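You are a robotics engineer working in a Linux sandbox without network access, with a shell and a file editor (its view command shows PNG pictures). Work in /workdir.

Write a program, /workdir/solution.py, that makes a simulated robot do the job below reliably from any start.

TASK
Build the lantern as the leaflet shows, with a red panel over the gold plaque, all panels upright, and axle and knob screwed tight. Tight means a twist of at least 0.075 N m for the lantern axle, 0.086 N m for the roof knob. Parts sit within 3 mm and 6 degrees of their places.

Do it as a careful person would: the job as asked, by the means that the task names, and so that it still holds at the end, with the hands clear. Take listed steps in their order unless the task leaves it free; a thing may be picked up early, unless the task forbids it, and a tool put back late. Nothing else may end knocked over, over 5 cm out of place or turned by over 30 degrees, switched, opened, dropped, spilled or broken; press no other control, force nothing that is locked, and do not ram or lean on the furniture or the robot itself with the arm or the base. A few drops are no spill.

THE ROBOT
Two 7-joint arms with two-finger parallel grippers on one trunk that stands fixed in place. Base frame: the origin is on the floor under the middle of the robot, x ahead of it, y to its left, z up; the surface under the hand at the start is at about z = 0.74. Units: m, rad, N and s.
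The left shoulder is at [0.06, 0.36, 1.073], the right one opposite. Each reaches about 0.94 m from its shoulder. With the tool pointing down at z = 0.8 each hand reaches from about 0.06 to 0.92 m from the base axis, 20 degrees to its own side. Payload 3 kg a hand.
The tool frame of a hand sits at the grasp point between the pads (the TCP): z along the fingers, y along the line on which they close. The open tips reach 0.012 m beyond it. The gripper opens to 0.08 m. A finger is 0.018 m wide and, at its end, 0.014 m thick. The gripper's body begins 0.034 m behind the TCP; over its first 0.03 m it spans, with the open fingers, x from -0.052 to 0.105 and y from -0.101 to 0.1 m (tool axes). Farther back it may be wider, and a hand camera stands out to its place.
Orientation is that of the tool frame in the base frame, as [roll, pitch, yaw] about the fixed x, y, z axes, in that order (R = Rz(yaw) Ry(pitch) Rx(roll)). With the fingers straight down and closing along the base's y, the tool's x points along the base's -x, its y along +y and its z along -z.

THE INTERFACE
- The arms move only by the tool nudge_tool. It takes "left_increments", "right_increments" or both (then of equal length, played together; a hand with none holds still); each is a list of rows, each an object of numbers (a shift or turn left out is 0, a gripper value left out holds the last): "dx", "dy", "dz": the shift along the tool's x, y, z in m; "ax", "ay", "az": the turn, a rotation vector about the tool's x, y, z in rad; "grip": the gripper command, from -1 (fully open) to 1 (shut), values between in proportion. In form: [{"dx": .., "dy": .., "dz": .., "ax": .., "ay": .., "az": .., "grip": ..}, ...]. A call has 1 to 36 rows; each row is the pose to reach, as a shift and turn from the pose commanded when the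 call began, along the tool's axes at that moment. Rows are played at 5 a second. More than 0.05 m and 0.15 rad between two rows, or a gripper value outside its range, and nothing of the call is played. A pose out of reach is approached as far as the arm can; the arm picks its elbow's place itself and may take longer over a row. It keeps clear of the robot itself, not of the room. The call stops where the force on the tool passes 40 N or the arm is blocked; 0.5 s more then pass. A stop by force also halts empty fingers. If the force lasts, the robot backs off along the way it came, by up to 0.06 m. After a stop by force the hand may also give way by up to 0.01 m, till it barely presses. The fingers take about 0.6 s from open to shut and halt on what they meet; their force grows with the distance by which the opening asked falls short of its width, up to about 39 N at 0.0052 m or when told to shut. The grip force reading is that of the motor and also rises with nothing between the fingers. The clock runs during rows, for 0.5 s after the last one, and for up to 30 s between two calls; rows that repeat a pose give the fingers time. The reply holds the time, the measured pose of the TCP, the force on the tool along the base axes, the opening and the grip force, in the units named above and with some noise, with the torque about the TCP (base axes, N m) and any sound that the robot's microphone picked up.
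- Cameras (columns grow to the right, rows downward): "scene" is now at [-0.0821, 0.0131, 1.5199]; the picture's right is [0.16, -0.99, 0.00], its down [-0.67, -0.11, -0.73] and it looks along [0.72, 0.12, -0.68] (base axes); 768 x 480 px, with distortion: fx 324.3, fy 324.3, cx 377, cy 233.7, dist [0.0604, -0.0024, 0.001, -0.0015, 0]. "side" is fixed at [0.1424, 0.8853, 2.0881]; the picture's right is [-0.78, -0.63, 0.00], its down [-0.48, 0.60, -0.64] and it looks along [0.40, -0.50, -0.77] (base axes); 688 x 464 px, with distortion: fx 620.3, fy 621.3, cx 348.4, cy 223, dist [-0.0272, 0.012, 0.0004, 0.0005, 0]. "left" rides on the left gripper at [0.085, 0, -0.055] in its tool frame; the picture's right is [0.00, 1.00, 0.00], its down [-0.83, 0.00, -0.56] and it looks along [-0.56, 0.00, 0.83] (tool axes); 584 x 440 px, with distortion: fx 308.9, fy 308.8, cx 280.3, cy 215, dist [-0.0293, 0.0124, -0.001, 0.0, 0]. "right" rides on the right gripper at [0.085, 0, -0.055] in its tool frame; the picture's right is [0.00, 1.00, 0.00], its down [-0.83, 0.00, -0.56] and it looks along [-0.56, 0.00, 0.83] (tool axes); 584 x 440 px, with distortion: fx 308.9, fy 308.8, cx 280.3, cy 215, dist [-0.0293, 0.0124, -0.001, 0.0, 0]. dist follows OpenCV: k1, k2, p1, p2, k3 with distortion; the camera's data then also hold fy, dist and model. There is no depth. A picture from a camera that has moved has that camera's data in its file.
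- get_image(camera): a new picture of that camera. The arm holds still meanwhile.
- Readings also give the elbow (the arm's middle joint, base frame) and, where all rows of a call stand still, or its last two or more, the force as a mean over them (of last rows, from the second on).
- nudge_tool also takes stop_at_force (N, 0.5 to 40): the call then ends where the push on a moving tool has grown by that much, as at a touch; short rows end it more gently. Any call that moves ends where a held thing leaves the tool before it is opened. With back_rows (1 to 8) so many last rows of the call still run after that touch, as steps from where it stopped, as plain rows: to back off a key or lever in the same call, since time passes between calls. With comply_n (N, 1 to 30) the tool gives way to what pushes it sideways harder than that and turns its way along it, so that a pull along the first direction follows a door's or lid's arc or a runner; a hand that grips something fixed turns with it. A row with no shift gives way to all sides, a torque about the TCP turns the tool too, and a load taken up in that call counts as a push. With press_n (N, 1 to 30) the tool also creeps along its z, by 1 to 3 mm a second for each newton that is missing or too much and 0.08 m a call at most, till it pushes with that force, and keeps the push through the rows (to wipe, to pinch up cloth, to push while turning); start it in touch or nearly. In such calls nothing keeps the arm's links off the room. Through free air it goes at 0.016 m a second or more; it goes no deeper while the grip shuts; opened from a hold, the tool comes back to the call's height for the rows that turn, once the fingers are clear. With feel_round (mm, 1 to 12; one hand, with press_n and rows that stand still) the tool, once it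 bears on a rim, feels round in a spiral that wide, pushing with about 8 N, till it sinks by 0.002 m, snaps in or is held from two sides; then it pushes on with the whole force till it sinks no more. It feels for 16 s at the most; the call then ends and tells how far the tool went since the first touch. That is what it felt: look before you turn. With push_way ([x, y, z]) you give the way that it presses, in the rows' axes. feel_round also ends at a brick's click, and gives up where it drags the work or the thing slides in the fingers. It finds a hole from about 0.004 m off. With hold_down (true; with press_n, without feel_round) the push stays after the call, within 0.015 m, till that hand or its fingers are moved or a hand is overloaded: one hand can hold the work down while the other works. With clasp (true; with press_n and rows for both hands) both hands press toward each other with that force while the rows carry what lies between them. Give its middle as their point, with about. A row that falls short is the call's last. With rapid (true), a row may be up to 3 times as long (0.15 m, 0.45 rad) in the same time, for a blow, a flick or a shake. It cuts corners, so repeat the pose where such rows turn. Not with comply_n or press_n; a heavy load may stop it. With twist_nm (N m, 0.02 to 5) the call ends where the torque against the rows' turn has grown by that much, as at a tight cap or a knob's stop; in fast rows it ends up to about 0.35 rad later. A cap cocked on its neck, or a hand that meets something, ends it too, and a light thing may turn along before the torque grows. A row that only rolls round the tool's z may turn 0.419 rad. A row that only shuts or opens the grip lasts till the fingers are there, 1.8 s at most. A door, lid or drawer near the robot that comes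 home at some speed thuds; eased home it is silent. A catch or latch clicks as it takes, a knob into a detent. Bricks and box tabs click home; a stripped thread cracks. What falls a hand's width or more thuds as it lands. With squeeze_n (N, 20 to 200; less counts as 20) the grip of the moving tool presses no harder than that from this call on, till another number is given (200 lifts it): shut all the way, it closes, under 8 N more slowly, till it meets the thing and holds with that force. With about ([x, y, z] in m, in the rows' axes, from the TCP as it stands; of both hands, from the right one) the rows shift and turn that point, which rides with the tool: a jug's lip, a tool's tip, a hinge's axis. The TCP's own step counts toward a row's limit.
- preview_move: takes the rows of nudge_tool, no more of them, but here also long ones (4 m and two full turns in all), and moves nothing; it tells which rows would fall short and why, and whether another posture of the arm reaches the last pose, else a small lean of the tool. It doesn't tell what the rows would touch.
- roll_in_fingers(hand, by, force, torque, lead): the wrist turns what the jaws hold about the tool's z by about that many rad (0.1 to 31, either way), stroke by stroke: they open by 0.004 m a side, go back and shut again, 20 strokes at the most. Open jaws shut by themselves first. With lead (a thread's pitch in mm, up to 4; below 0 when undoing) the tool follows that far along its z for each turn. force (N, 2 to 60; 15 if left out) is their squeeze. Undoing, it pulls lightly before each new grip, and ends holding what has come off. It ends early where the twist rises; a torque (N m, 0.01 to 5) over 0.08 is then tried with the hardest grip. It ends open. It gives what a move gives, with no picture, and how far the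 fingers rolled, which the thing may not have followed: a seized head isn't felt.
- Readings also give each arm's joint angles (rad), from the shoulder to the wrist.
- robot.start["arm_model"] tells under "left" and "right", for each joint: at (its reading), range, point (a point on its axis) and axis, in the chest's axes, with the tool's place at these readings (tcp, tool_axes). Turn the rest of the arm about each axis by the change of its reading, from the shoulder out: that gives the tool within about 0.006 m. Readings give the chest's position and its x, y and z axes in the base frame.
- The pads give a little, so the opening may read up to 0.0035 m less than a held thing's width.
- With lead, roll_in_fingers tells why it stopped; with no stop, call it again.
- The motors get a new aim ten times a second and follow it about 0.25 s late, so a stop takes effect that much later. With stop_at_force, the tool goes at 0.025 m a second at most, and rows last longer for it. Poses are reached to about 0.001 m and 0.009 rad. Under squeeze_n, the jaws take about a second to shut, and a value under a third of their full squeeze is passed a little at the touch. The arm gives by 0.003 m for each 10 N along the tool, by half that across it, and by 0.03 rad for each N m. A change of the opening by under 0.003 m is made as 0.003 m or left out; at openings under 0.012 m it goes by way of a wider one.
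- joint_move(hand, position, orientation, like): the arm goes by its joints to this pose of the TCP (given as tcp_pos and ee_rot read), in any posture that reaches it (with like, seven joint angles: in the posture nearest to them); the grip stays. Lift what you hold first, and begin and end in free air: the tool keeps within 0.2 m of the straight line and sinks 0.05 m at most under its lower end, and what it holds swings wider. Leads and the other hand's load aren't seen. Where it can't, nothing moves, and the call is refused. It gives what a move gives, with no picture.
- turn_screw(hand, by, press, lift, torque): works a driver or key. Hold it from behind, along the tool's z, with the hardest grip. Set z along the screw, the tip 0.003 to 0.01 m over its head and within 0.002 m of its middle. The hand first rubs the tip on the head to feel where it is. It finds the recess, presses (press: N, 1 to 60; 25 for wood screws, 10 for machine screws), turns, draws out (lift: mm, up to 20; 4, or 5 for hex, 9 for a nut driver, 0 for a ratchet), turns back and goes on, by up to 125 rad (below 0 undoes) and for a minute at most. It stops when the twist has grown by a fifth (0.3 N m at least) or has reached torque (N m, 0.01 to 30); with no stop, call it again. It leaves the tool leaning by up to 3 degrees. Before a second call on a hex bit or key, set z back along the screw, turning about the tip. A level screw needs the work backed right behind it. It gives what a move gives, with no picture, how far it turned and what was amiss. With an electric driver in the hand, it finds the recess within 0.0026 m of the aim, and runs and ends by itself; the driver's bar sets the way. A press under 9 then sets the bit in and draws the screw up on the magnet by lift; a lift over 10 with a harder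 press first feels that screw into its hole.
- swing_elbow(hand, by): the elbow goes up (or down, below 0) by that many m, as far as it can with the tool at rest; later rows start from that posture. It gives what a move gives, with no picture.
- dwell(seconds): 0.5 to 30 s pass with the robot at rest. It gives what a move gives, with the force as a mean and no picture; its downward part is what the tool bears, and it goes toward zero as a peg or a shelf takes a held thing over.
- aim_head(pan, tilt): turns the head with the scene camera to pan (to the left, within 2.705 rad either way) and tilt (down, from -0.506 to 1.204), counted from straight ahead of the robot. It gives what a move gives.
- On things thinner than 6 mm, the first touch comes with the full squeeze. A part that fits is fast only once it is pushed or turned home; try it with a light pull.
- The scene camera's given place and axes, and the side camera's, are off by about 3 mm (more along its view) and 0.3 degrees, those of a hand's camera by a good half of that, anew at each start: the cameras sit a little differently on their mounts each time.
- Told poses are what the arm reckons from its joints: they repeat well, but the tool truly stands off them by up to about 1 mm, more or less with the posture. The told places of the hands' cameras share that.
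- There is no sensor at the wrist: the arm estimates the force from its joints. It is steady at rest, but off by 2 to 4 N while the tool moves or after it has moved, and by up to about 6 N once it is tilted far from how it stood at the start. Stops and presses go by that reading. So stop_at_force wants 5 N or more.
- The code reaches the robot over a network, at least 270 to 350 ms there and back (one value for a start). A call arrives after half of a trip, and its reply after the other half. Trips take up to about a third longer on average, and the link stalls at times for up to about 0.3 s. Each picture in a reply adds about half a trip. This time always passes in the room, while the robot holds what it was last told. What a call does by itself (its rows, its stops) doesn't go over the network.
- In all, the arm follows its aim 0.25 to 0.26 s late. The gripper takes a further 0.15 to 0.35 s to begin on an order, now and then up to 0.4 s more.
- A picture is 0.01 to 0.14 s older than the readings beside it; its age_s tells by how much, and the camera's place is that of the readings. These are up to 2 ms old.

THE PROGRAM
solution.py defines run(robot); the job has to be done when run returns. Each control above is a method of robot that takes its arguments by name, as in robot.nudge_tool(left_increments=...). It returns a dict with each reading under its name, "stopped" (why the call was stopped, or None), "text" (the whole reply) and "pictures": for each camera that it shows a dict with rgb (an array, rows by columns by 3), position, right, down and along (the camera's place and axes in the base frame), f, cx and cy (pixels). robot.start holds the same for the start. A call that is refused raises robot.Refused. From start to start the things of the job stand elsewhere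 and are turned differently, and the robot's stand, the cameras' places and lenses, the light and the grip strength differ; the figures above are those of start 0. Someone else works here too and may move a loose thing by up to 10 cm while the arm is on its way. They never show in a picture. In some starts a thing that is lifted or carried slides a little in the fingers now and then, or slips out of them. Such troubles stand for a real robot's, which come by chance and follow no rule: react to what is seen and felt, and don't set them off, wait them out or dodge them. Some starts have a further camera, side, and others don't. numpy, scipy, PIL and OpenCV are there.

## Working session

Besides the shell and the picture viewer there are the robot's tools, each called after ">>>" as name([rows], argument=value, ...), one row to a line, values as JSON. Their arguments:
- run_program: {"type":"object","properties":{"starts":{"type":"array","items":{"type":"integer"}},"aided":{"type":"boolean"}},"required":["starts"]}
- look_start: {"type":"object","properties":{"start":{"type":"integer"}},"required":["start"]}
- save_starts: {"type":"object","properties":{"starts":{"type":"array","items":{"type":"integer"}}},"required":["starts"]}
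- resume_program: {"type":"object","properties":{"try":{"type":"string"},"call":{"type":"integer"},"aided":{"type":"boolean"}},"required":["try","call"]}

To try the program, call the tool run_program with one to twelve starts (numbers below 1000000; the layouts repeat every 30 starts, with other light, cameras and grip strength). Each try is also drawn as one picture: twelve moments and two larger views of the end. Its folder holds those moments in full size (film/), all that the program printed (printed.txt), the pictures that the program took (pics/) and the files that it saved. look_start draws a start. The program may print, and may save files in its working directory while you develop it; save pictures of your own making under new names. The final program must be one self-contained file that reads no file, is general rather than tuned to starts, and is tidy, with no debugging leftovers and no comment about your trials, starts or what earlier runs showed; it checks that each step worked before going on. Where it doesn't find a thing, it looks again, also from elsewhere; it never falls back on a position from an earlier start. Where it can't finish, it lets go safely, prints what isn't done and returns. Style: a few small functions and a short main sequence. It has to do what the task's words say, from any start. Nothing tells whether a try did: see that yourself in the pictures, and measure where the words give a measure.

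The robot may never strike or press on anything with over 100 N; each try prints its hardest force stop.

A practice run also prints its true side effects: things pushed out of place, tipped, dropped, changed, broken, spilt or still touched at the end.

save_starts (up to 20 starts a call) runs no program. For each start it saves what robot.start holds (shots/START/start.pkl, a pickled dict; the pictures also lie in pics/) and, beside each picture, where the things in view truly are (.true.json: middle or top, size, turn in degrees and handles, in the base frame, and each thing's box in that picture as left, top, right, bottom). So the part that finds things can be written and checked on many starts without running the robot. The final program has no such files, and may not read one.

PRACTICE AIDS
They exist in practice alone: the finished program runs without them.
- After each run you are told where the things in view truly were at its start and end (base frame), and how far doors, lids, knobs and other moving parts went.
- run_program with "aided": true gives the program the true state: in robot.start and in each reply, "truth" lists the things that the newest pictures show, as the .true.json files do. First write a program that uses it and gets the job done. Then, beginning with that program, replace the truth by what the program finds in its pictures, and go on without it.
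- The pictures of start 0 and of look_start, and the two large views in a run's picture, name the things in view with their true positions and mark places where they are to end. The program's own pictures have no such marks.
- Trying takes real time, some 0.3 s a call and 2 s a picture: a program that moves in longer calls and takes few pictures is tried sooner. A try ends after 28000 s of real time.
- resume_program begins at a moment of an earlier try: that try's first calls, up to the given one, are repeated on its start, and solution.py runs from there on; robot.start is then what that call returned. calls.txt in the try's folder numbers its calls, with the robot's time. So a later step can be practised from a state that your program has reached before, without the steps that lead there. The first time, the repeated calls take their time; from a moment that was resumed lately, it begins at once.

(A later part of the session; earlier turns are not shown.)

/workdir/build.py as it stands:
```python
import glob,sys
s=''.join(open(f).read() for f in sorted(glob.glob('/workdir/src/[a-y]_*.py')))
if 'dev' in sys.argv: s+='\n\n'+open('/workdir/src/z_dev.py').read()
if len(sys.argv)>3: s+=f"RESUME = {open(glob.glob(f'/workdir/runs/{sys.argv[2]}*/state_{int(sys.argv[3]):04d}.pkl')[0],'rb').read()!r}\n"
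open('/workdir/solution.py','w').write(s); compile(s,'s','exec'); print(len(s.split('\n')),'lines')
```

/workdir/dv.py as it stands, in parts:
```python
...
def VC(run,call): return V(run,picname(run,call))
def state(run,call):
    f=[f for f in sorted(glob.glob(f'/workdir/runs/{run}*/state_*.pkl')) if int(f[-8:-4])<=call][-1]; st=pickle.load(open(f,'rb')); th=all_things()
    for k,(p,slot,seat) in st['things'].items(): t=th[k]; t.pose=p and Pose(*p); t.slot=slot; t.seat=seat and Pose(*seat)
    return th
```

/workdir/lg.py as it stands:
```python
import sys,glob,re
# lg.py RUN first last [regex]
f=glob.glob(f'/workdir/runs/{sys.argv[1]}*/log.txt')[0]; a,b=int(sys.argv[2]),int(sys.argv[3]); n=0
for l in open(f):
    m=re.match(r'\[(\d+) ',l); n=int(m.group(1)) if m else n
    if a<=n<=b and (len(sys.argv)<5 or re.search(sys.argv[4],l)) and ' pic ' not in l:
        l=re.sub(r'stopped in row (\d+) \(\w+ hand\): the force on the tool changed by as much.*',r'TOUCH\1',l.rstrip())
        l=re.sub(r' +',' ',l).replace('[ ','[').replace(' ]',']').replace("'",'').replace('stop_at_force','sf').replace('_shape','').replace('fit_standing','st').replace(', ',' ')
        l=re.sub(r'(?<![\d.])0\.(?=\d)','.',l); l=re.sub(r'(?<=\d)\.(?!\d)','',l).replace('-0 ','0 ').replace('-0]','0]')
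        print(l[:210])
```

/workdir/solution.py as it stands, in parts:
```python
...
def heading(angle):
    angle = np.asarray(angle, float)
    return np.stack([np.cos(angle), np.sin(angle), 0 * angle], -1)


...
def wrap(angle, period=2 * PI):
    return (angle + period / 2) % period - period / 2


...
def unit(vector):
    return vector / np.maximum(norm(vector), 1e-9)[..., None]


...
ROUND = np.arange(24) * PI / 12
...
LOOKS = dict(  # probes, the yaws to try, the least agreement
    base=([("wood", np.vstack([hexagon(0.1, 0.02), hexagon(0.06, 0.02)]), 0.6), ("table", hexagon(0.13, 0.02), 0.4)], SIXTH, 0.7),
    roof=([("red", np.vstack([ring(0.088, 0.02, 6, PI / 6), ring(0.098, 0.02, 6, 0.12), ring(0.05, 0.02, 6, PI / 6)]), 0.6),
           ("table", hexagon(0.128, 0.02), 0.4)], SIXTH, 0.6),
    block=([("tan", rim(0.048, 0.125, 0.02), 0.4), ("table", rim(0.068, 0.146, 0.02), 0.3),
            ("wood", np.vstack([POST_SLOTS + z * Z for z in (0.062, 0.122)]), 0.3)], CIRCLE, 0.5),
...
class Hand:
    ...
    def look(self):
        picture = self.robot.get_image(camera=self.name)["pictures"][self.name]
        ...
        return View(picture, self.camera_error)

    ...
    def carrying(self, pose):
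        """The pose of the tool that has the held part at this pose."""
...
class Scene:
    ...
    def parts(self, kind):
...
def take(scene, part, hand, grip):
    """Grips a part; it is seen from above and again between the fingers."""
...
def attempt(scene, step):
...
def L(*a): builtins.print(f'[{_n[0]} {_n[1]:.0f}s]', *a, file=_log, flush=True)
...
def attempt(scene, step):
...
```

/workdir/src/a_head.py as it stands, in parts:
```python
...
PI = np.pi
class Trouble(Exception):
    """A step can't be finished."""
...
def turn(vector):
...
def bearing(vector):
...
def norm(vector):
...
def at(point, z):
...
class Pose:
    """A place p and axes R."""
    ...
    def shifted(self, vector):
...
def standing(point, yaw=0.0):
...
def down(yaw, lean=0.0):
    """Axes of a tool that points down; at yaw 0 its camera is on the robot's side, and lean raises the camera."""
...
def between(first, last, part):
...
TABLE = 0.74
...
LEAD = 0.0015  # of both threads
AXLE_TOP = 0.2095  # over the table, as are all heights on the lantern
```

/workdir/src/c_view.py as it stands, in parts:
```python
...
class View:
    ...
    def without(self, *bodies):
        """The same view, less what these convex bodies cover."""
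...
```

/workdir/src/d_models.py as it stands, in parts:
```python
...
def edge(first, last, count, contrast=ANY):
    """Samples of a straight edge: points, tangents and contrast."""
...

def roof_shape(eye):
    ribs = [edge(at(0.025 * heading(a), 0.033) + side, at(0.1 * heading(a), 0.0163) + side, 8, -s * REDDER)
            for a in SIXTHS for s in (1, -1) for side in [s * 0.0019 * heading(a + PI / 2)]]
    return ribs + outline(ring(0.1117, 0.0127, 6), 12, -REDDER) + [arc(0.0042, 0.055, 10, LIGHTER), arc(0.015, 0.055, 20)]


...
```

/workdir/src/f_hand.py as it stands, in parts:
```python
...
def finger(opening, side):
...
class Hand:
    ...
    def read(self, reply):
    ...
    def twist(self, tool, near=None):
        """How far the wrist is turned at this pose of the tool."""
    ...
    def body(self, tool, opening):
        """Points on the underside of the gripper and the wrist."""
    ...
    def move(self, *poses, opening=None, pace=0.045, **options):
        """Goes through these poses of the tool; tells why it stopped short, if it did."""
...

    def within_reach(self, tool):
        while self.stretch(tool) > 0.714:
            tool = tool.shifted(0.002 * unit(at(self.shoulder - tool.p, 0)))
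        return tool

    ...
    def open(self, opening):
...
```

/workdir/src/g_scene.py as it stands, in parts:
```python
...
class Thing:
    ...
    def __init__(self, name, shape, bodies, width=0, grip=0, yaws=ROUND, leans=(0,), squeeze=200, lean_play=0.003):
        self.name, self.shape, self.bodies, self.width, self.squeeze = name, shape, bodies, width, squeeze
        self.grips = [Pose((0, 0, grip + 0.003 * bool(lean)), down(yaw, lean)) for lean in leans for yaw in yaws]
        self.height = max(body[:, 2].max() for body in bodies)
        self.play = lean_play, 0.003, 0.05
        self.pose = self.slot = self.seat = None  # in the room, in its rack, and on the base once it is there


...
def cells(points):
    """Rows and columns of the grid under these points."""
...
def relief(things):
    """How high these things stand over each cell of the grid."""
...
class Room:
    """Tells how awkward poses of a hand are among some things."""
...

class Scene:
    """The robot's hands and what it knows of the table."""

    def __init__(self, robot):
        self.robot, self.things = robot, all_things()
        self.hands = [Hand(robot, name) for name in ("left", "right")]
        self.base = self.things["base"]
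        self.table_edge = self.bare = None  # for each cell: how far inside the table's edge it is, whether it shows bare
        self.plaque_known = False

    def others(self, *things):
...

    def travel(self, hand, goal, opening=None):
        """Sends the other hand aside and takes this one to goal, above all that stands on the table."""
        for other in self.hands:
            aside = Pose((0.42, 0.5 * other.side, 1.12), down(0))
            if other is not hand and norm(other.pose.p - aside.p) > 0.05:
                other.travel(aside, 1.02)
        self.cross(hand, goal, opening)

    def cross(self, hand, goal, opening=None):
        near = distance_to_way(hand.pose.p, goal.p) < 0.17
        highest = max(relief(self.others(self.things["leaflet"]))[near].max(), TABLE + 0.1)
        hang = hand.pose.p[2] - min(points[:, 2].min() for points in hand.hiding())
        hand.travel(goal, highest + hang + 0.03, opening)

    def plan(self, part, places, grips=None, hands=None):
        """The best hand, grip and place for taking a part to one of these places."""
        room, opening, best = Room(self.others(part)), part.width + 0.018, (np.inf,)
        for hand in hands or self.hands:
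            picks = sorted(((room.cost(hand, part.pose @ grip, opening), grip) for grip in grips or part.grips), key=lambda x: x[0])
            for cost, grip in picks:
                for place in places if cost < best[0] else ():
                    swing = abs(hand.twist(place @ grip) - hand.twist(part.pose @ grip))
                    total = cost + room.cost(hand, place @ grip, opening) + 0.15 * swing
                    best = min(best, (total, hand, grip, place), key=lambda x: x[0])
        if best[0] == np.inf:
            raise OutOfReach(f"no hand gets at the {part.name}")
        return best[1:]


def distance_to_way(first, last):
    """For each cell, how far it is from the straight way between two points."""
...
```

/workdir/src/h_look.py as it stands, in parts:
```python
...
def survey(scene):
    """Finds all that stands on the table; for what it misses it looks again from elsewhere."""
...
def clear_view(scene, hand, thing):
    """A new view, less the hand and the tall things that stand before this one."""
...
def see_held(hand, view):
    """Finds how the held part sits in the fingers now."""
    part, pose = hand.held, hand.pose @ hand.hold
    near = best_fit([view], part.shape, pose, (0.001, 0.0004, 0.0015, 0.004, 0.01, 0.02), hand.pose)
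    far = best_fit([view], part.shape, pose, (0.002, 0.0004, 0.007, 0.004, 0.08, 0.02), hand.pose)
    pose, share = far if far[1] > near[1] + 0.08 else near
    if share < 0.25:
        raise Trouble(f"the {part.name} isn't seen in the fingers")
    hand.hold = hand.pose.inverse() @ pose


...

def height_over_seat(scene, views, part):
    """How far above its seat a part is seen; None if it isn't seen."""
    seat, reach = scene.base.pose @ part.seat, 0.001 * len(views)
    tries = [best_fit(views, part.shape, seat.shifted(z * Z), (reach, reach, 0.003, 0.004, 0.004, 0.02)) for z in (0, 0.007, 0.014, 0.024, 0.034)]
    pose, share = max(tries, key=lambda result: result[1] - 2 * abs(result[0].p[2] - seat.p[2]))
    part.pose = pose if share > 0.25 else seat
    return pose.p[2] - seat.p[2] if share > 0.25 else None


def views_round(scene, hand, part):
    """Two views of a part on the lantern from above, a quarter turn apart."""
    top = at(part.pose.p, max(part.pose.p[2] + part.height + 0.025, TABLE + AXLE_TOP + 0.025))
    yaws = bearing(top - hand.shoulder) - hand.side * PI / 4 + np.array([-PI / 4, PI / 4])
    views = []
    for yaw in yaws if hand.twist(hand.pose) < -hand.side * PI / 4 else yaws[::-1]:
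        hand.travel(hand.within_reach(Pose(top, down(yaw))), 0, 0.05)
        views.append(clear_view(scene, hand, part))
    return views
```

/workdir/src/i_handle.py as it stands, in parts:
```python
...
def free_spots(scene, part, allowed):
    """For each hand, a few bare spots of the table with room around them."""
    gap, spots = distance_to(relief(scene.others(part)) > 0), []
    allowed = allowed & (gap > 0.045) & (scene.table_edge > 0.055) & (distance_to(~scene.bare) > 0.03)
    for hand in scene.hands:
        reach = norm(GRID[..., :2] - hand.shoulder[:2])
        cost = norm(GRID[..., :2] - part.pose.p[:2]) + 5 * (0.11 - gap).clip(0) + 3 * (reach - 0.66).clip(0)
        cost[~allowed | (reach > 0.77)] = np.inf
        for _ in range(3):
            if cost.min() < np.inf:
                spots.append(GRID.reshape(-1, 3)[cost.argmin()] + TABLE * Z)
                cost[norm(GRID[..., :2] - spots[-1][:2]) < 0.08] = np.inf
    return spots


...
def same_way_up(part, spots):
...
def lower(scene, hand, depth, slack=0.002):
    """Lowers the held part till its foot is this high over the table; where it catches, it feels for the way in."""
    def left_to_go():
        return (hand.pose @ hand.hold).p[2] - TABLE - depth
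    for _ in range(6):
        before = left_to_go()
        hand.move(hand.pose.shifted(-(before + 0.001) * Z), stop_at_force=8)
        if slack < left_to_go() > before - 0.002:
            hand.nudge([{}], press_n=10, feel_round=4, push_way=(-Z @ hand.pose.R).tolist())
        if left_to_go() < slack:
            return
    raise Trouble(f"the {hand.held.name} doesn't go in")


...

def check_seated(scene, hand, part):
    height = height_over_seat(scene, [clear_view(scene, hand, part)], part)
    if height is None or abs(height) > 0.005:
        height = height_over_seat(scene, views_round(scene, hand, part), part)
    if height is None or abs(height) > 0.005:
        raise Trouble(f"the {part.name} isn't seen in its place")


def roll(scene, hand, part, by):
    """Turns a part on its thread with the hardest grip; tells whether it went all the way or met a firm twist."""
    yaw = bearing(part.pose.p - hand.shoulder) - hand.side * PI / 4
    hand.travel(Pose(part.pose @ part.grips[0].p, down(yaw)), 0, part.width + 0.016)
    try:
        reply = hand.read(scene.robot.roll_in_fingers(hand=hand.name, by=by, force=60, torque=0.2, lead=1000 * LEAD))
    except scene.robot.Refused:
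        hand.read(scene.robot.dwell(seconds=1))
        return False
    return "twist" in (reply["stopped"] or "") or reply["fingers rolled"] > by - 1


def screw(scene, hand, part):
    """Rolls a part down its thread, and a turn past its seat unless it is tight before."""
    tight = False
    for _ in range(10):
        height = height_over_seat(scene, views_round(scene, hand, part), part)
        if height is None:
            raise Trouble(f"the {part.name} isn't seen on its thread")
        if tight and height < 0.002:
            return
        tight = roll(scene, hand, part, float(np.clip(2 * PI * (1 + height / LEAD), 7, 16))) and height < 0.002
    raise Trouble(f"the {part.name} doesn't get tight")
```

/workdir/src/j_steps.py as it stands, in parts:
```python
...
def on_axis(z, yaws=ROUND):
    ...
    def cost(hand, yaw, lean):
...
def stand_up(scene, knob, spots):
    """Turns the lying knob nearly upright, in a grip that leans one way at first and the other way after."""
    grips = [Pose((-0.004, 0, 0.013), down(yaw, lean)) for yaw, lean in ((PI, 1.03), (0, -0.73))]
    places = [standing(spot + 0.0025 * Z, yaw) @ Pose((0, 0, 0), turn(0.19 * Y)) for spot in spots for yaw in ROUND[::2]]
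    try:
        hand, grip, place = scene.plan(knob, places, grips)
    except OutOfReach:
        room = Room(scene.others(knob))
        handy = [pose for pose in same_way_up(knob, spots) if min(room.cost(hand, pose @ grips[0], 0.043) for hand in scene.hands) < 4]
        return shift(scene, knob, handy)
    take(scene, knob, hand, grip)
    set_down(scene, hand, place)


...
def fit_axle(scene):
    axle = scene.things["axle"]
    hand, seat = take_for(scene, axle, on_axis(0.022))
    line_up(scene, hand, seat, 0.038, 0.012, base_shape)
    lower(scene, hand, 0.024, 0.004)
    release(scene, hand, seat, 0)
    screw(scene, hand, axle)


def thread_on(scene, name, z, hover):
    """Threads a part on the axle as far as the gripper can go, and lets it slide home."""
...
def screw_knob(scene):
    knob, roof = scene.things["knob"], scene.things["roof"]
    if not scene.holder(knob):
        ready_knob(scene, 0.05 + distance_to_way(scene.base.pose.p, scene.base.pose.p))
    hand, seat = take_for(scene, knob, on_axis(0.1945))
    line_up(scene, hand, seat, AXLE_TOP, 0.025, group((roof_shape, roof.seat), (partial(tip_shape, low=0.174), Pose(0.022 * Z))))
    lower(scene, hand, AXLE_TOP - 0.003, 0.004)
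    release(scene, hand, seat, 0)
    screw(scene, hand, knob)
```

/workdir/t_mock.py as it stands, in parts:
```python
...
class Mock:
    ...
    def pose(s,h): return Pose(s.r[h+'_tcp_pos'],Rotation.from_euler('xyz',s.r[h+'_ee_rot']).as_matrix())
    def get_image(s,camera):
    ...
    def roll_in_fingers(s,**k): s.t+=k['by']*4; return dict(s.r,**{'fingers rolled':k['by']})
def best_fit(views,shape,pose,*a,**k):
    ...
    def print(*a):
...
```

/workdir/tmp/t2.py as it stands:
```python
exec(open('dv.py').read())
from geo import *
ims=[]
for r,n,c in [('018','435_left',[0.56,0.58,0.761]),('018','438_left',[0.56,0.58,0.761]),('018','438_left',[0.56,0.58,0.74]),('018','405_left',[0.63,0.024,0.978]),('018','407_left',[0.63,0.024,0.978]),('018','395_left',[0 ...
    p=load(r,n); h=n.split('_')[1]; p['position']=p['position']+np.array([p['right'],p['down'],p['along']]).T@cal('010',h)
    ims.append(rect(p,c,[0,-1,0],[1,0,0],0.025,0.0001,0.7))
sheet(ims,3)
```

```bash
cd /workdir && python lg.py 024_start37 278 335 'fit see|fit st|nudge|knob|plan' | grep -v height_over | cut -c1-140; python lg.py 024_start37 278 335 'height_over' | awk 'NR%5==1' | cut -c1-120
```

```text
[278 663s] plan roof left twists .06 -.36 stretch .701 .592 cost 1.3 1.1 lean .00 [.6339 .0015 .8795] .1s
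[279 668s] nudge r 17 [.4208 -.4989 1.1201] F [-1.8 .5 1.1] o .0209 .1
[280 672s] nudge l 16 [.6346 .0016 .9876] F [.1 -.5 1.7] o .0496 .1
[281 672s] fit see_lantern <lambda> [.6335 .0024 .7394] d [-.4 .9 -.6] [-1 0 -9] share .42
[282 678s] nudge l 15 [.8432 .316 .8391] F [1.2 -.9 -.1] o .0467 .0
[284 681s] nudge l 2 {sf: 10} [.844 .318 .7895] F [.1 -.9 .4] o .0467 .1
[286 683s] nudge l 1 {squeeze_n: 200} [.844 .318 .7895] F [.7 -.7 .7] o .0299 34.1
[287 688s] nudge l 17 [.6336 .0023 1.0136] F [2.1 -.9 -.6] o .0299 33.8
[288 688s] fit see_held roof [.634 .0023 .9637] d [.1 -.2 -.3] [-3 -1 -2] share .63
[288 688s] fit see_held roof [.634 .0023 .9637] d [.1 -.2 -.3] [-3 -1 -2] share .62
[289 689s] nudge l 1 [.6334 .002 1.003] F [.0 -.8 -2.0] o .0299 34.5
[290 690s] nudge l 1 [.6336 .0035 1.0032] F [1.0 -.6 -2.0] o .0299 33.9
[291 692s] nudge l 1 [.6338 .0025 1.0026] F [.9 -.1 -1.4] o .0299 34.3
[292 694s] nudge l 2 {sf: 8} [.6335 .0025 .9718] F [.8 -1.3 .6] o .0299 34.3 TOUCH2
[293 695s] nudge l 1 {sf: 8} [.6335 .0024 .9718] F [1.2 .0 .7] o .0299 34.2 TOUCH1
[294 701s] nudge l 1 {press_n: 10 feel_round: 4} [.6327 .0048 .9456] F [.5 -1.3 1.1] o .0299 33.7 stopped in row 1 (left hand): it sank and 
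[295 703s] nudge l 1 {sf: 8} [.633 .0042 .9297] F [1.1 -.2 2.5] o .0299 34.0
[296 705s] nudge l 1 [.6328 .0046 .9276] F [.9 -.7 1.5] o .0447 .2
[297 707s] nudge l 3 [.6329 .0045 1.0167] F [-.9 -.8 1.4] o .0447 .1
[299 713s] nudge l 17 [.7099 .525 .8249] F [1.6 -.9 .8] o .0798 .1
[300 713s] knob [.6795 .5376 .74] [0 0 1] share .73
[300 713s] plan knob left twists -.02 .15 stretch .567 .594 cost .0 3.4 lean .00 [.6334 .0026 .9345] .1s
[301 716s] nudge l 8 [.6802 .5369 .8187] F [.3 -1.4 2.2] o .0429 .0
[302 716s] fit st knob [.6794 .5384 .7398] d [-.1 .8 -.2] [0 0 1] share .59
[303 720s] nudge l 3 {sf: 10} [.68 .5386 .7557] F [.8 -1.2 .6] o .0429 .0
[304 720s] fit st knob [.6782 .5382 .7393] d [-1.1 -.2 -.5] [0 0 0] share .59
[305 722s] nudge l 1 [.6779 .5389 .7556] F [1.0 -.8 .5] o .0429 .1
[306 724s] nudge l 1 {squeeze_n: 200} [.6781 .5389 .7558] F [1.1 -.9 .6] o .0246 34.2
[307 729s] nudge l 19 [.6325 .0031 .9899] F [-.5 -1.4 -.3] o .0246 33.8
[308 729s] fit see_held knob [.6327 .0033 .9736] d [0 -.1 .2] [0 0 0] share .50
[308 729s] fit see_held knob [.634 .0026 .9734] d [1.3 -.8 0] [-16 -36 -1] share .62
[308 729s] fit see_lantern <lambda> [.6329 .0033 .7403] d [-.5 .7 .3] [-1 0 9] share .74
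[309 731s] nudge l 1 [.6322 .0038 .9705] F [.1 -.7 -.4] o .0246 34.0
[310 733s] nudge l 1 {sf: 8} [.6322 .0027 .9615] F [.0 .3 .1] o .0246 34.1
[311 734s] nudge l 1 [.6322 .0027 .9616] F [.0 -.2 .9] o .0406 .0
[312 736s] nudge l 4 [.6332 .0032 .9925] F [.0 -1.6 -.3] o .0496 .0
[314 741s] nudge l 14 [.6328 .0032 .9923] F [.1 -.4 1.2] o .0496 .0
[316 745s] nudge l 8 [.632 .0032 .9573] F [.0 -.8 1.6] o .0406 .0
[318 815s] nudge l 6 [.6324 .003 .9993] F [-.6 -1.2 .2] o .0502 .1
[320 819s] nudge l 14 [.6326 .003 .9987] F [-.6 -1.6 .7] o .0502 .0
[322 824s] nudge l 8 [.6334 .0026 .9533] F [.1 -.6 1.4] o .0412 .0
[324 893s] nudge l 6 [.6329 .0035 .9957] F [.2 -.4 .9] o .0502 .1
[326 897s] nudge l 14 [.6327 .0023 .9952] F [1.1 -.7 .5] o .0502 .0
[328 901s] nudge l 8 [.6325 .0027 .9493] F [-.1 .0 -.8] o .0412 .0
[330 943s] nudge l 6 [.6327 .0033 .9918] F [-.4 -.8 -1.0] o .0502 .1
[332 947s] nudge l 14 [.6311 .0021 .9919] F [-.4 -1.1 .3] o .0502 .0
[333 947s] PRINT done: knob
[334 952s] nudge l 16 [.4186 .4991 1.1219] F [.7 .4 2.0] o .0502 .0
[335 954s] nudge r 4 [.4199 -.4994 1.1201] F [.0 -.7 -1.0] o .0209 .1
[278 663s] fit height_over_seat panel [.7063 -.0081 .7639] d [-.8 .2 .9] [0 -2 -7] share .53
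[298 707s] fit height_over_seat roof [.6331 .0031 .8798] d [-.4 .5 .3] [-3 2 8] share .83
[315 741s] fit height_over_seat knob [.6328 .0027 .9405] d [-.1 -.7 6] [0 0 0] share .60
[321 819s] fit height_over_seat knob [.6335 .003 .9367] d [.5 -.4 2.2] [0 0 0] share .72
[327 897s] fit height_over_seat knob [.6323 .0026 .9338] d [-.7 -.9 -.7] [0 0 0] share .57
[333 947s] fit height_over_seat knob [.6319 .0023 .9336] d [-1 -1.1 -.9] [0 0 0] share .67
```

```bash
cd /workdir && python - <<'E'
def sub(f,a,b,n=1):
    s=open(f).read(); assert a in s,(f,a); open(f,'w').write(s.replace(a,b,n))
def cut(f,a,b,new):
    s=open(f).read(); i=s.index(a); j=s.index(b,i) if b else len(s); open(f,'w').write(s[:i]+new+s[j:])
cut('src/f_hand.py','    def travel(','    def within_reach','''    def way_to(self, goal, count, detour=0.0):
        """Poses from here to goal, with the wrist turning within its range; detour bends the way to one side."""
        swing = (self.twist(goal) + bearing(goal.p - self.shoulder)
                 - self.twist(self.pose, self.wrist) - bearing(self.pose.p - self.shoulder))
        unswung, aside = Pose(goal.p, turn(-swing * Z) @ goal.R), detour * np.cross(Z, goal.p - self.pose.p)
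        steps = [(part, between(self.pose, unswung, part)) for part in np.linspace(0, 1, count)]
        return [Pose(step.p + np.sin(PI * part) * aside, turn(part * swing * Z) @ step.R) for part, step in steps]

    def follow(self, way, goal, **options):
        """Rises to the way, follows it and goes down to goal."""
        way = [self.within_reach(pose) for pose in way]
        clear = [self.pose.shifted(0.025 * Z)] if way[0].p[2] > self.pose.p[2] + 0.03 else []
        self.move(*clear, *way, goal, **options)
        if norm(self.pose.p - goal.p) > 0.015:
            raise Trouble(f"the {self.name} hand doesn't reach {goal.p.round(2)}")

    def travel(self, goal, height, opening=None):
        self.follow([Pose(at(pose.p, max(height, pose.p[2])), pose.R) for pose in self.way_to(goal, 3)], goal, opening=opening)

''')
cut('src/g_scene.py','    def cross(','    def plan(','''    def cross(self, hand, goal, opening=None):
        if hand.held:
            return self.carry(hand, goal)
        near = distance_to_way(hand.pose.p, goal.p) < 0.17
        hand.travel(goal, max(relief(self.others(self.things["leaflet"]))[near].max(), TABLE + 0.1) + 0.045, opening)

    def carry(self, hand, goal):
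        """Carries the held part to goal at an easy pace, over the table and no higher than things need."""
        def risk(way):
            places = np.array([pose.p for pose in way])
            return places[:, 2].mean() + 0.1 * norm(np.diff(places, axis=0)).sum() + 3 * (0.08 - self.table_edge[cells(places)]).clip(0).mean()
        room, count = Room(self.others()), 4 + int(norm(goal.p - hand.pose.p) / 0.016)
        way = min((room.raised(hand, hand.way_to(goal, count, detour)) for detour in (0, -0.15, 0.15, -0.3, 0.3)), key=risk)
        hand.follow(way[:1] + way, goal, pace=0.022)

''')
sub('src/g_scene.py','''

class Scene:''','''
    def raised(self, hand, way):
        """The way, raised so that the hand and what it holds pass over everything."""
        load = hand.hold @ hand.held.points
        points = [np.vstack([hand.body(tool, hand.opening), tool @ load]) for tool in way]
        need = np.array([tool.p[2] + (np.maximum(self.grown[3][1][cells(p)], TABLE) + 0.018 - p[:, 2]).max() for tool, p in zip(way, points)])
        steps = np.arange(len(way))
        heights = (np.maximum(need, [tool.p[2] for tool in way]) - 0.016 * (abs(steps[:, None] - steps) - 1).clip(0)).max(1)
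        return [Pose(at(tool.p, z), tool.R) for tool, z in zip(way, heights)]


class Scene:''')
sub('src/g_scene.py','''        self.height = max(body[:, 2].max() for body in bodies)
''','''        self.points = np.vstack([np.linspace(body[:, None], body[::2], 7).reshape(-1, 3) for body in bodies])
        self.height = self.points[:, 2].max()
''')
sub('src/i_handle.py','+ 3 * (reach - 0.66).clip(0)\n','+ 3 * (reach - 0.66).clip(0)\n        cost += 4 * (0.13 - scene.table_edge).clip(0)\n')
sub('src/h_look.py','(0.002, 0.0004, 0.007, 0.004, 0.08, 0.02)','(0.002, 0.0004, 0.007, 0.004, 0.012, 0.02)')
cut('src/i_handle.py','def check_seated',None,'''def check_seated(scene, hand, part):
    height = None if "panel" in part.name else height_over_seat(scene, [clear_view(scene, hand, part)], part)
    if height is None or abs(height) > 0.005:
        height = height_over_seat(scene, views_round(scene, hand, part), part)
    if height is None or abs(height) > 0.005:
        raise Trouble(f"the {part.name} isn't seen in its place")


def roll(scene, hand, part, by):
    """Turns a part on its thread with the hardest grip; tells how far the fingers went and if the twist ended it."""
    yaw = bearing(part.pose.p - hand.shoulder) - hand.side * PI / 4
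    hand.travel(Pose(part.pose @ part.grips[0].p, down(yaw)), 0, part.width + 0.016)
    try:
        reply = hand.read(scene.robot.roll_in_fingers(hand=hand.name, by=by, force=60, torque=0.2, lead=1000 * LEAD))
    except scene.robot.Refused:
        hand.read(scene.robot.dwell(seconds=1))
        return 0, False
    return reply["fingers rolled"], "twist" in (reply["stopped"] or "")


def screw(scene, hand, part):
    """Rolls a part down its thread till, on its seat, it takes the full twist or the hardest grip turns it no deeper."""
    heights, rolled, firm = [], 0, False
    for _ in range(10):
        heights.append(height_over_seat(scene, views_round(scene, hand, part), part))
        if heights[-1] is None:
            raise Trouble(f"the {part.name} isn't seen on its thread")
        if len(heights) > 2 and max(heights[-2:]) < 0.0025 and (firm or heights[-2] - heights[-1] < LEAD * (rolled / (2 * PI) - 1)):
            return
        rolled, firm = roll(scene, hand, part, 16 if heights[-1] > 0.001 else 11)
    raise Trouble(f"the {part.name} doesn't get tight")


''')
sub('src/h_look.py','''    tries = [best_fit(views, part.shape, seat.shifted(z * Z), (reach, reach, 0.003, 0.004, 0.004, 0.02)) for z in (0, 0.007, 0.014, 0.024, 0.034)]''',
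'''    shape = panel_top_shape if "panel" in part.name else part.shape
    tries = [best_fit(views, shape, seat.shifted(z * Z), (reach, reach, 0.003, 0.004, 0.004, 0.02)) for z in (0, 0.008, 0.016, 0.025, 0.034)]''')
sub('src/d_models.py','def roof_shape','''def panel_top_shape(eye):
    return [edge((-0.03, y, 0.123), (0.03, y, 0.123), 20) for y in (-0.0025, 0.0025)]


def roof_shape''')
sub('src/j_steps.py','''    screw(scene, hand, axle)
''','''    screw(scene, hand, axle)
    scene.plaque_known = False  # the base may have turned with the axle
    survey(scene)
''')
sub('src/j_steps.py','on_axis(0.1945)','on_axis(0.194)')
sub('src/j_steps.py','lower(scene, hand, AXLE_TOP - 0.003, 0.004)','lower(scene, hand, 0.202, 0.003)')
E
cat > t3.py <<'E'
from dv import *
# panel height check on saved views
for run in('024_start37','024_start51','024_start55'):
    log=open(f'runs/{run}/log.txt').read().split('\n'); pics=[int(l[1:].split()[0]) for l in log if ' pic ' in l]
    chk=sorted({int(l[1:].split()[0]) for l in log if 'height_over_seat panel' in l})
    for c in chk:
        if c-2 in pics and c-2 not in chk and [l for l in log if l.startswith(f'[{c-1} ') and ' 14 ' in l]:
            l=[l for l in log if l.startswith(f'[{c} ') and 'height_over' in l][0]; nums=[float(x) for x in re.findall(r'-?\d+\.?\d*',l.split('panel_shape')[1])]
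            p=np.array(nums[:3])-np.array(nums[3:6])/1e3; th=state(run,c); B=th['base'].pose
            yaw=B.yaw+PI/6+PI/3*np.round((bearing(p-B.p)-B.yaw-PI/6)/(PI/3))+PI/2; seat=standing(p,yaw)
            vs=[VC(run,c-2),VC(run,c)]; vs=[v.without(*[v.tool@finger(.05,s) for s in(1,-1)]) for v in vs]
            r=[best_fit(vs,panel_top_shape,seat.shifted(z*Z),(.002,.002,.003,.004,.004,.02)) for z in(0,.008,.016,.025,.034)]
            print(run,c,[(round(1e3*float(a.p[2]-p[2]),1),round(float(b),2)) for a,b in r])
E
python t3.py; python t_mock.py 1 7 9 24 26 | cut -c1-200
```

```text
024_start51 187 [(0.3, 0.79), (6.4, 0.78), (12.2, 0.53), (18.2, 0.37), (33.8, 0.13)]
024_start55 233 [(1.3, 1.0), (1.3, 0.99), (9.3, 0.75), (17.3, 0.59), (33.7, 0.3)]
024_start55 264 [(0.3, 0.8), (6.6, 0.57), (6.6, 0.57), (25.2, 0.24), (33.1, 0.2)]
1 calls 212 pics 98 sim time 778 cpu 3
7 calls 206 pics 98 sim time 736 cpu 3
9 calls 221 pics 101 sim time 795 cpu 4
24 calls 203 pics 94 sim time 743 cpu 3
trouble: the knob doesn't stand up
trouble: the knob doesn't stand up
trouble: the knob doesn't stand up
Stopped: the knob doesn't stand up. Not done: bringing the base within reach, axle, lamp, drum, post 1, post 2, post 3, post 4, post 5, post 6, red panel on side 1, red panel on side 3, red panel on s
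26 calls 141 pics 66 sim time 312 cpu 3
```

```bash
cd /workdir && sed -i 's/^def attempt.*/def attempt(s,step): return step(s)/' t2.py && python t2.py 26 | head -12
```

```text
26 []
plan [ 0.616  -0.214   0.7522] [0.6469 0.7626 0.    ] 72 [inf, inf] [1.1, 2.0]
plan [ 0.616  -0.214   0.7522] [0.6469 0.7626 0.    ] 12 [inf, 0.2] [0.1, 0.4]
plan [ 0.732  -0.466   0.7522] [ 0.7627 -0.6472 -0.    ] 72 [inf, 3.6] [1.1, 2.0]
plan [ 0.732  -0.466   0.7522] [ 0.7627 -0.6472 -0.    ] 14 [inf, 1.3] [0.0, 0.4]
plan [ 0.764  -0.562   0.7522] [-0.6472 -0.7627  0.    ] 72 [inf, 1.8] [1.1, 2.5]
plan [ 0.764  -0.562   0.7522] [-0.6472 -0.7627  0.    ] 13 [inf, 0.4] [0.0, 0.4]
plan [ 0.764  -0.562   0.7522] [-0.6472 -0.7627  0.    ] 72 [inf, 1.8] [1.1, 2.5]
plan [ 0.764  -0.562   0.7522] [-0.6472 -0.7627  0.    ] 13 [inf, 0.4] [0.0, 0.4]
plan [ 0.764  -0.562   0.7522] [-0.6472 -0.7627  0.    ] 72 [inf, 1.8] [1.1, 2.5]
plan [ 0.764  -0.562   0.7522] [-0.6472 -0.7627  0.    ] 13 [inf, 0.4] [0.0, 0.4]
Stopped: the knob doesn't stand up. Not done: bringing the base within reach, axle, lamp, drum, post 1, po
```

```bash
cd /workdir && cat > ed.py <<'E'
def sub(f,a,b,n=1):
    f='/workdir/src/'+f if '/' not in f else f
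    s=open(f).read(); assert a in s,(f,a); open(f,'w').write(s.replace(a,b,n))
def cut(f,a,b,new):
    f='/workdir/src/'+f if '/' not in f else f
    s=open(f).read(); i=s.index(a); j=s.index(b,i) if b else len(s); open(f,'w').write(s[:i]+new+s[j:])
E
python - <<'E'
from ed import *
sub('j_steps.py','''        handy = [pose for pose in same_way_up(knob, spots) if min(room.cost(hand, pose @ grips[0], 0.043) for hand in scene.hands) < 4]
''','''        ways = [(hand, grip) for hand in scene.hands for grip in grips if any(room.cost(hand, place @ grip, 0.043) < 6 for place in places)]
        handy = [pose for pose in same_way_up(knob, spots) if any(room.cost(hand, pose @ grip, 0.043) < 4 for hand, grip in ways)]
''')
sub('i_handle.py','for _ in range(3):\n            if cost.min()','for _ in range(6):\n            if cost.min()')
cut('h_look.py','def height_over_seat','def views_round','''def height_over_seat(scene, views, part, doubt=0.0):
    """How far above its seat a part is seen, or None; away from the seat it has to match better by doubt."""
    seat, reach = scene.base.pose @ part.seat, 0.001 * len(views)
    shape = panel_top_shape if "panel" in part.name else part.shape
    tries = [best_fit(views, shape, seat.shifted(z * Z), (reach, reach, 0.003, 0.004, 0.004, 0.02)) for z in (0, 0.008, 0.016, 0.025, 0.034)]
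    pose, share = max(tries, key=lambda result: result[1] - doubt * (result[0].p[2] > seat.p[2] + 0.004))
    part.pose = pose if share > 0.25 else seat
    return pose.p[2] - seat.p[2] if share > 0.25 else None


''')
sub('i_handle.py','[clear_view(scene, hand, part)], part)','[clear_view(scene, hand, part)], part, 0.1)')
sub('i_handle.py','height = height_over_seat(scene, views_round(scene, hand, part), part)','height = height_over_seat(scene, views_round(scene, hand, part), part, 0.1)')
E
python t_mock.py $(seq 0 29) 2>&1 | cut -c1-100 | grep -v trouble | awk '{printf "%s | ", $0} NR%3==0{print ""}'
```

```text
0 calls 212 pics 98 sim time 773 cpu 4 | 1 calls 212 pics 98 sim time 778 cpu 4 | 2 calls 203 pics 94 sim time 754 cpu 3 | 
3 calls 199 pics 94 sim time 743 cpu 3 | 4 calls 186 pics 91 sim time 688 cpu 3 | 5 calls 202 pics 94 sim time 750 cpu 3 | 
6 calls 213 pics 101 sim time 759 cpu 4 | 7 calls 206 pics 98 sim time 741 cpu 3 | 8 calls 220 pics 101 sim time 794 cpu 4 | 
9 calls 220 pics 101 sim time 783 cpu 4 | 10 calls 206 pics 97 sim time 755 cpu 4 | 11 calls 214 pics 101 sim time 774 cpu 4 | 
12 calls 198 pics 94 sim time 730 cpu 3 | 13 calls 206 pics 98 sim time 752 cpu 3 | 14 calls 221 pics 101 sim time 809 cpu 4 | 
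Stopped: no hand gets at the knob. Not done: knob | 15 calls 181 pics 83 sim time 588 cpu 3 | 16 calls 210 pics 97 sim time 767 cpu 3 | 
17 calls 209 pics 97 sim time 761 cpu 3 | 18 calls 202 pics 97 sim time 742 cpu 3 | 19 calls 213 pics 101 sim time 801 cpu 3 | 
20 calls 205 pics 98 sim time 735 cpu 3 | 21 calls 196 pics 94 sim time 722 cpu 3 | 22 calls 210 pics 97 sim time 771 cpu 3 | 
23 calls 209 pics 97 sim time 760 cpu 4 | 24 calls 204 pics 94 sim time 753 cpu 3 | 25 calls 210 pics 98 sim time 761 cpu 3 | 
26 calls 219 pics 101 sim time 793 cpu 4 | 27 calls 208 pics 97 sim time 768 cpu 4 | 28 calls 197 pics 94 sim time 728 cpu 3 | 
29 calls 199 pics 94 sim time 722 cpu 3 | 
```

```bash
cd /workdir && cat > exp1.py <<'E'
import json, random
def _run(robot):
    scene = Scene(robot); survey(scene); rnd = random.Random(int(abs(robot.start['left_tcp_pos'][0]*1e4+robot.start['pictures']['left']['f']*100)))
    def truths():
        rep = robot.r.get_image(camera='scene'); _n[0] += 1; L('pic', 'scene'); return rep.get('truth', [])
    out = []
    order = ['post', 'red', 'yellow', 'axle', 'post', rnd.choice(['drum', 'lamp'])]
    before = {tuple(t['centre']) for t in robot.start['truth']}
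    for kind in order:
        try:
            part = min((p for p in scene.parts(kind) if p.pose and (p.slot or p.name in LOOKS)), key=lambda p: abs(p.pose.p[1]) + p.pose.p[0] * rnd.random())
            z = {'post': .034, 'red': .169, 'yellow': .169, 'axle': .05}.get(kind, .24)
            hand = scene.hands[0 if part.pose.p[1] > 0 else 1]
            goal = at(scene.base.pose.p + .06 * unit(hand.shoulder - scene.base.pose.p), TABLE + z) if rnd.random() < .5 else np.array([.6, 0, TABLE + z + .02])
            hand, grip, place = scene.plan(part, [standing(goal, a) for a in ROUND[::2]])
            take(scene, part, hand, grip)
            nudge = hand.nudge; frac = rnd.random() ** 1.5
            def dropping(rows, **o):
                k = max(1, int(frac * len(rows))); rows = rows[:k + 4]
                for r in rows[k:]: r['grip'] = float(1 - (part.width + .012) / .04)
                hand.held = None; nudge(rows, **o); raise Trouble('dropped')
            hand.nudge = dropping
            try: scene.carry(hand, hand.carrying(place))
            except Trouble as e: L('DROP', part.name, round(frac, 2), e, hand.pose.p)
            del hand.nudge; hand.held = None; robot.dwell(seconds=2)
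            if part.slot: part.pose = part.slot = None
            try: survey(scene)
            except Trouble as e: L('survey', e)
            T = truths(); new = [t for t in T if tuple(t['centre']) not in before and not any(norm(np.array(t['centre']) - b) < .008 for b in before)]
            before |= {tuple(t['centre']) for t in T}; out.append(dict(call=_n[0], part=part.name, truth=T, new=new))
            builtins.print(part.name, round(frac, 2), [(t['name'], t['centre'], t.get('tilt')) for t in new])
            attempt(scene, lambda s: None)
            for t in new[:1]:
                c = np.array(t['centre']); room = Room(scene.others())
                opts = [(room.cost(h, P, .08), h, P, yaw) for h in scene.hands for yaw in ROUND for P in [Pose(at(c, max(c[2] + .13, .88)) + .03 * heading(yaw), down(yaw, .4))]]
                cost, h, P, yaw = min(opts, key=lambda o: o[0])
                if cost < np.inf:
                    scene.travel(h, P, .08); h.look()
                    cost, h, P, yaw = min([o for o in opts if o[1] is h and 1.2 < abs(wrap(o[3] - yaw)) < 2], key=lambda o: o[0])
                    if cost < np.inf: scene.travel(h, P, .08); h.look()
        except Trouble as e:
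            builtins.print(kind, 'trouble', str(e)[:90])
            for h in scene.hands:
                if h.held and h.opening < h.held.width / 2: h.held.pose = h.held.slot = None
                h.held = None; h.open(.08)
            try: survey(scene)
            except Trouble: pass
        json.dump(out, open('drops.json', 'w'))
E
python build.py dev && cat exp1.py >> solution.py && python -c "compile(open('/workdir/solution.py').read(),'s','exec')"
```

```text
1332 lines
```

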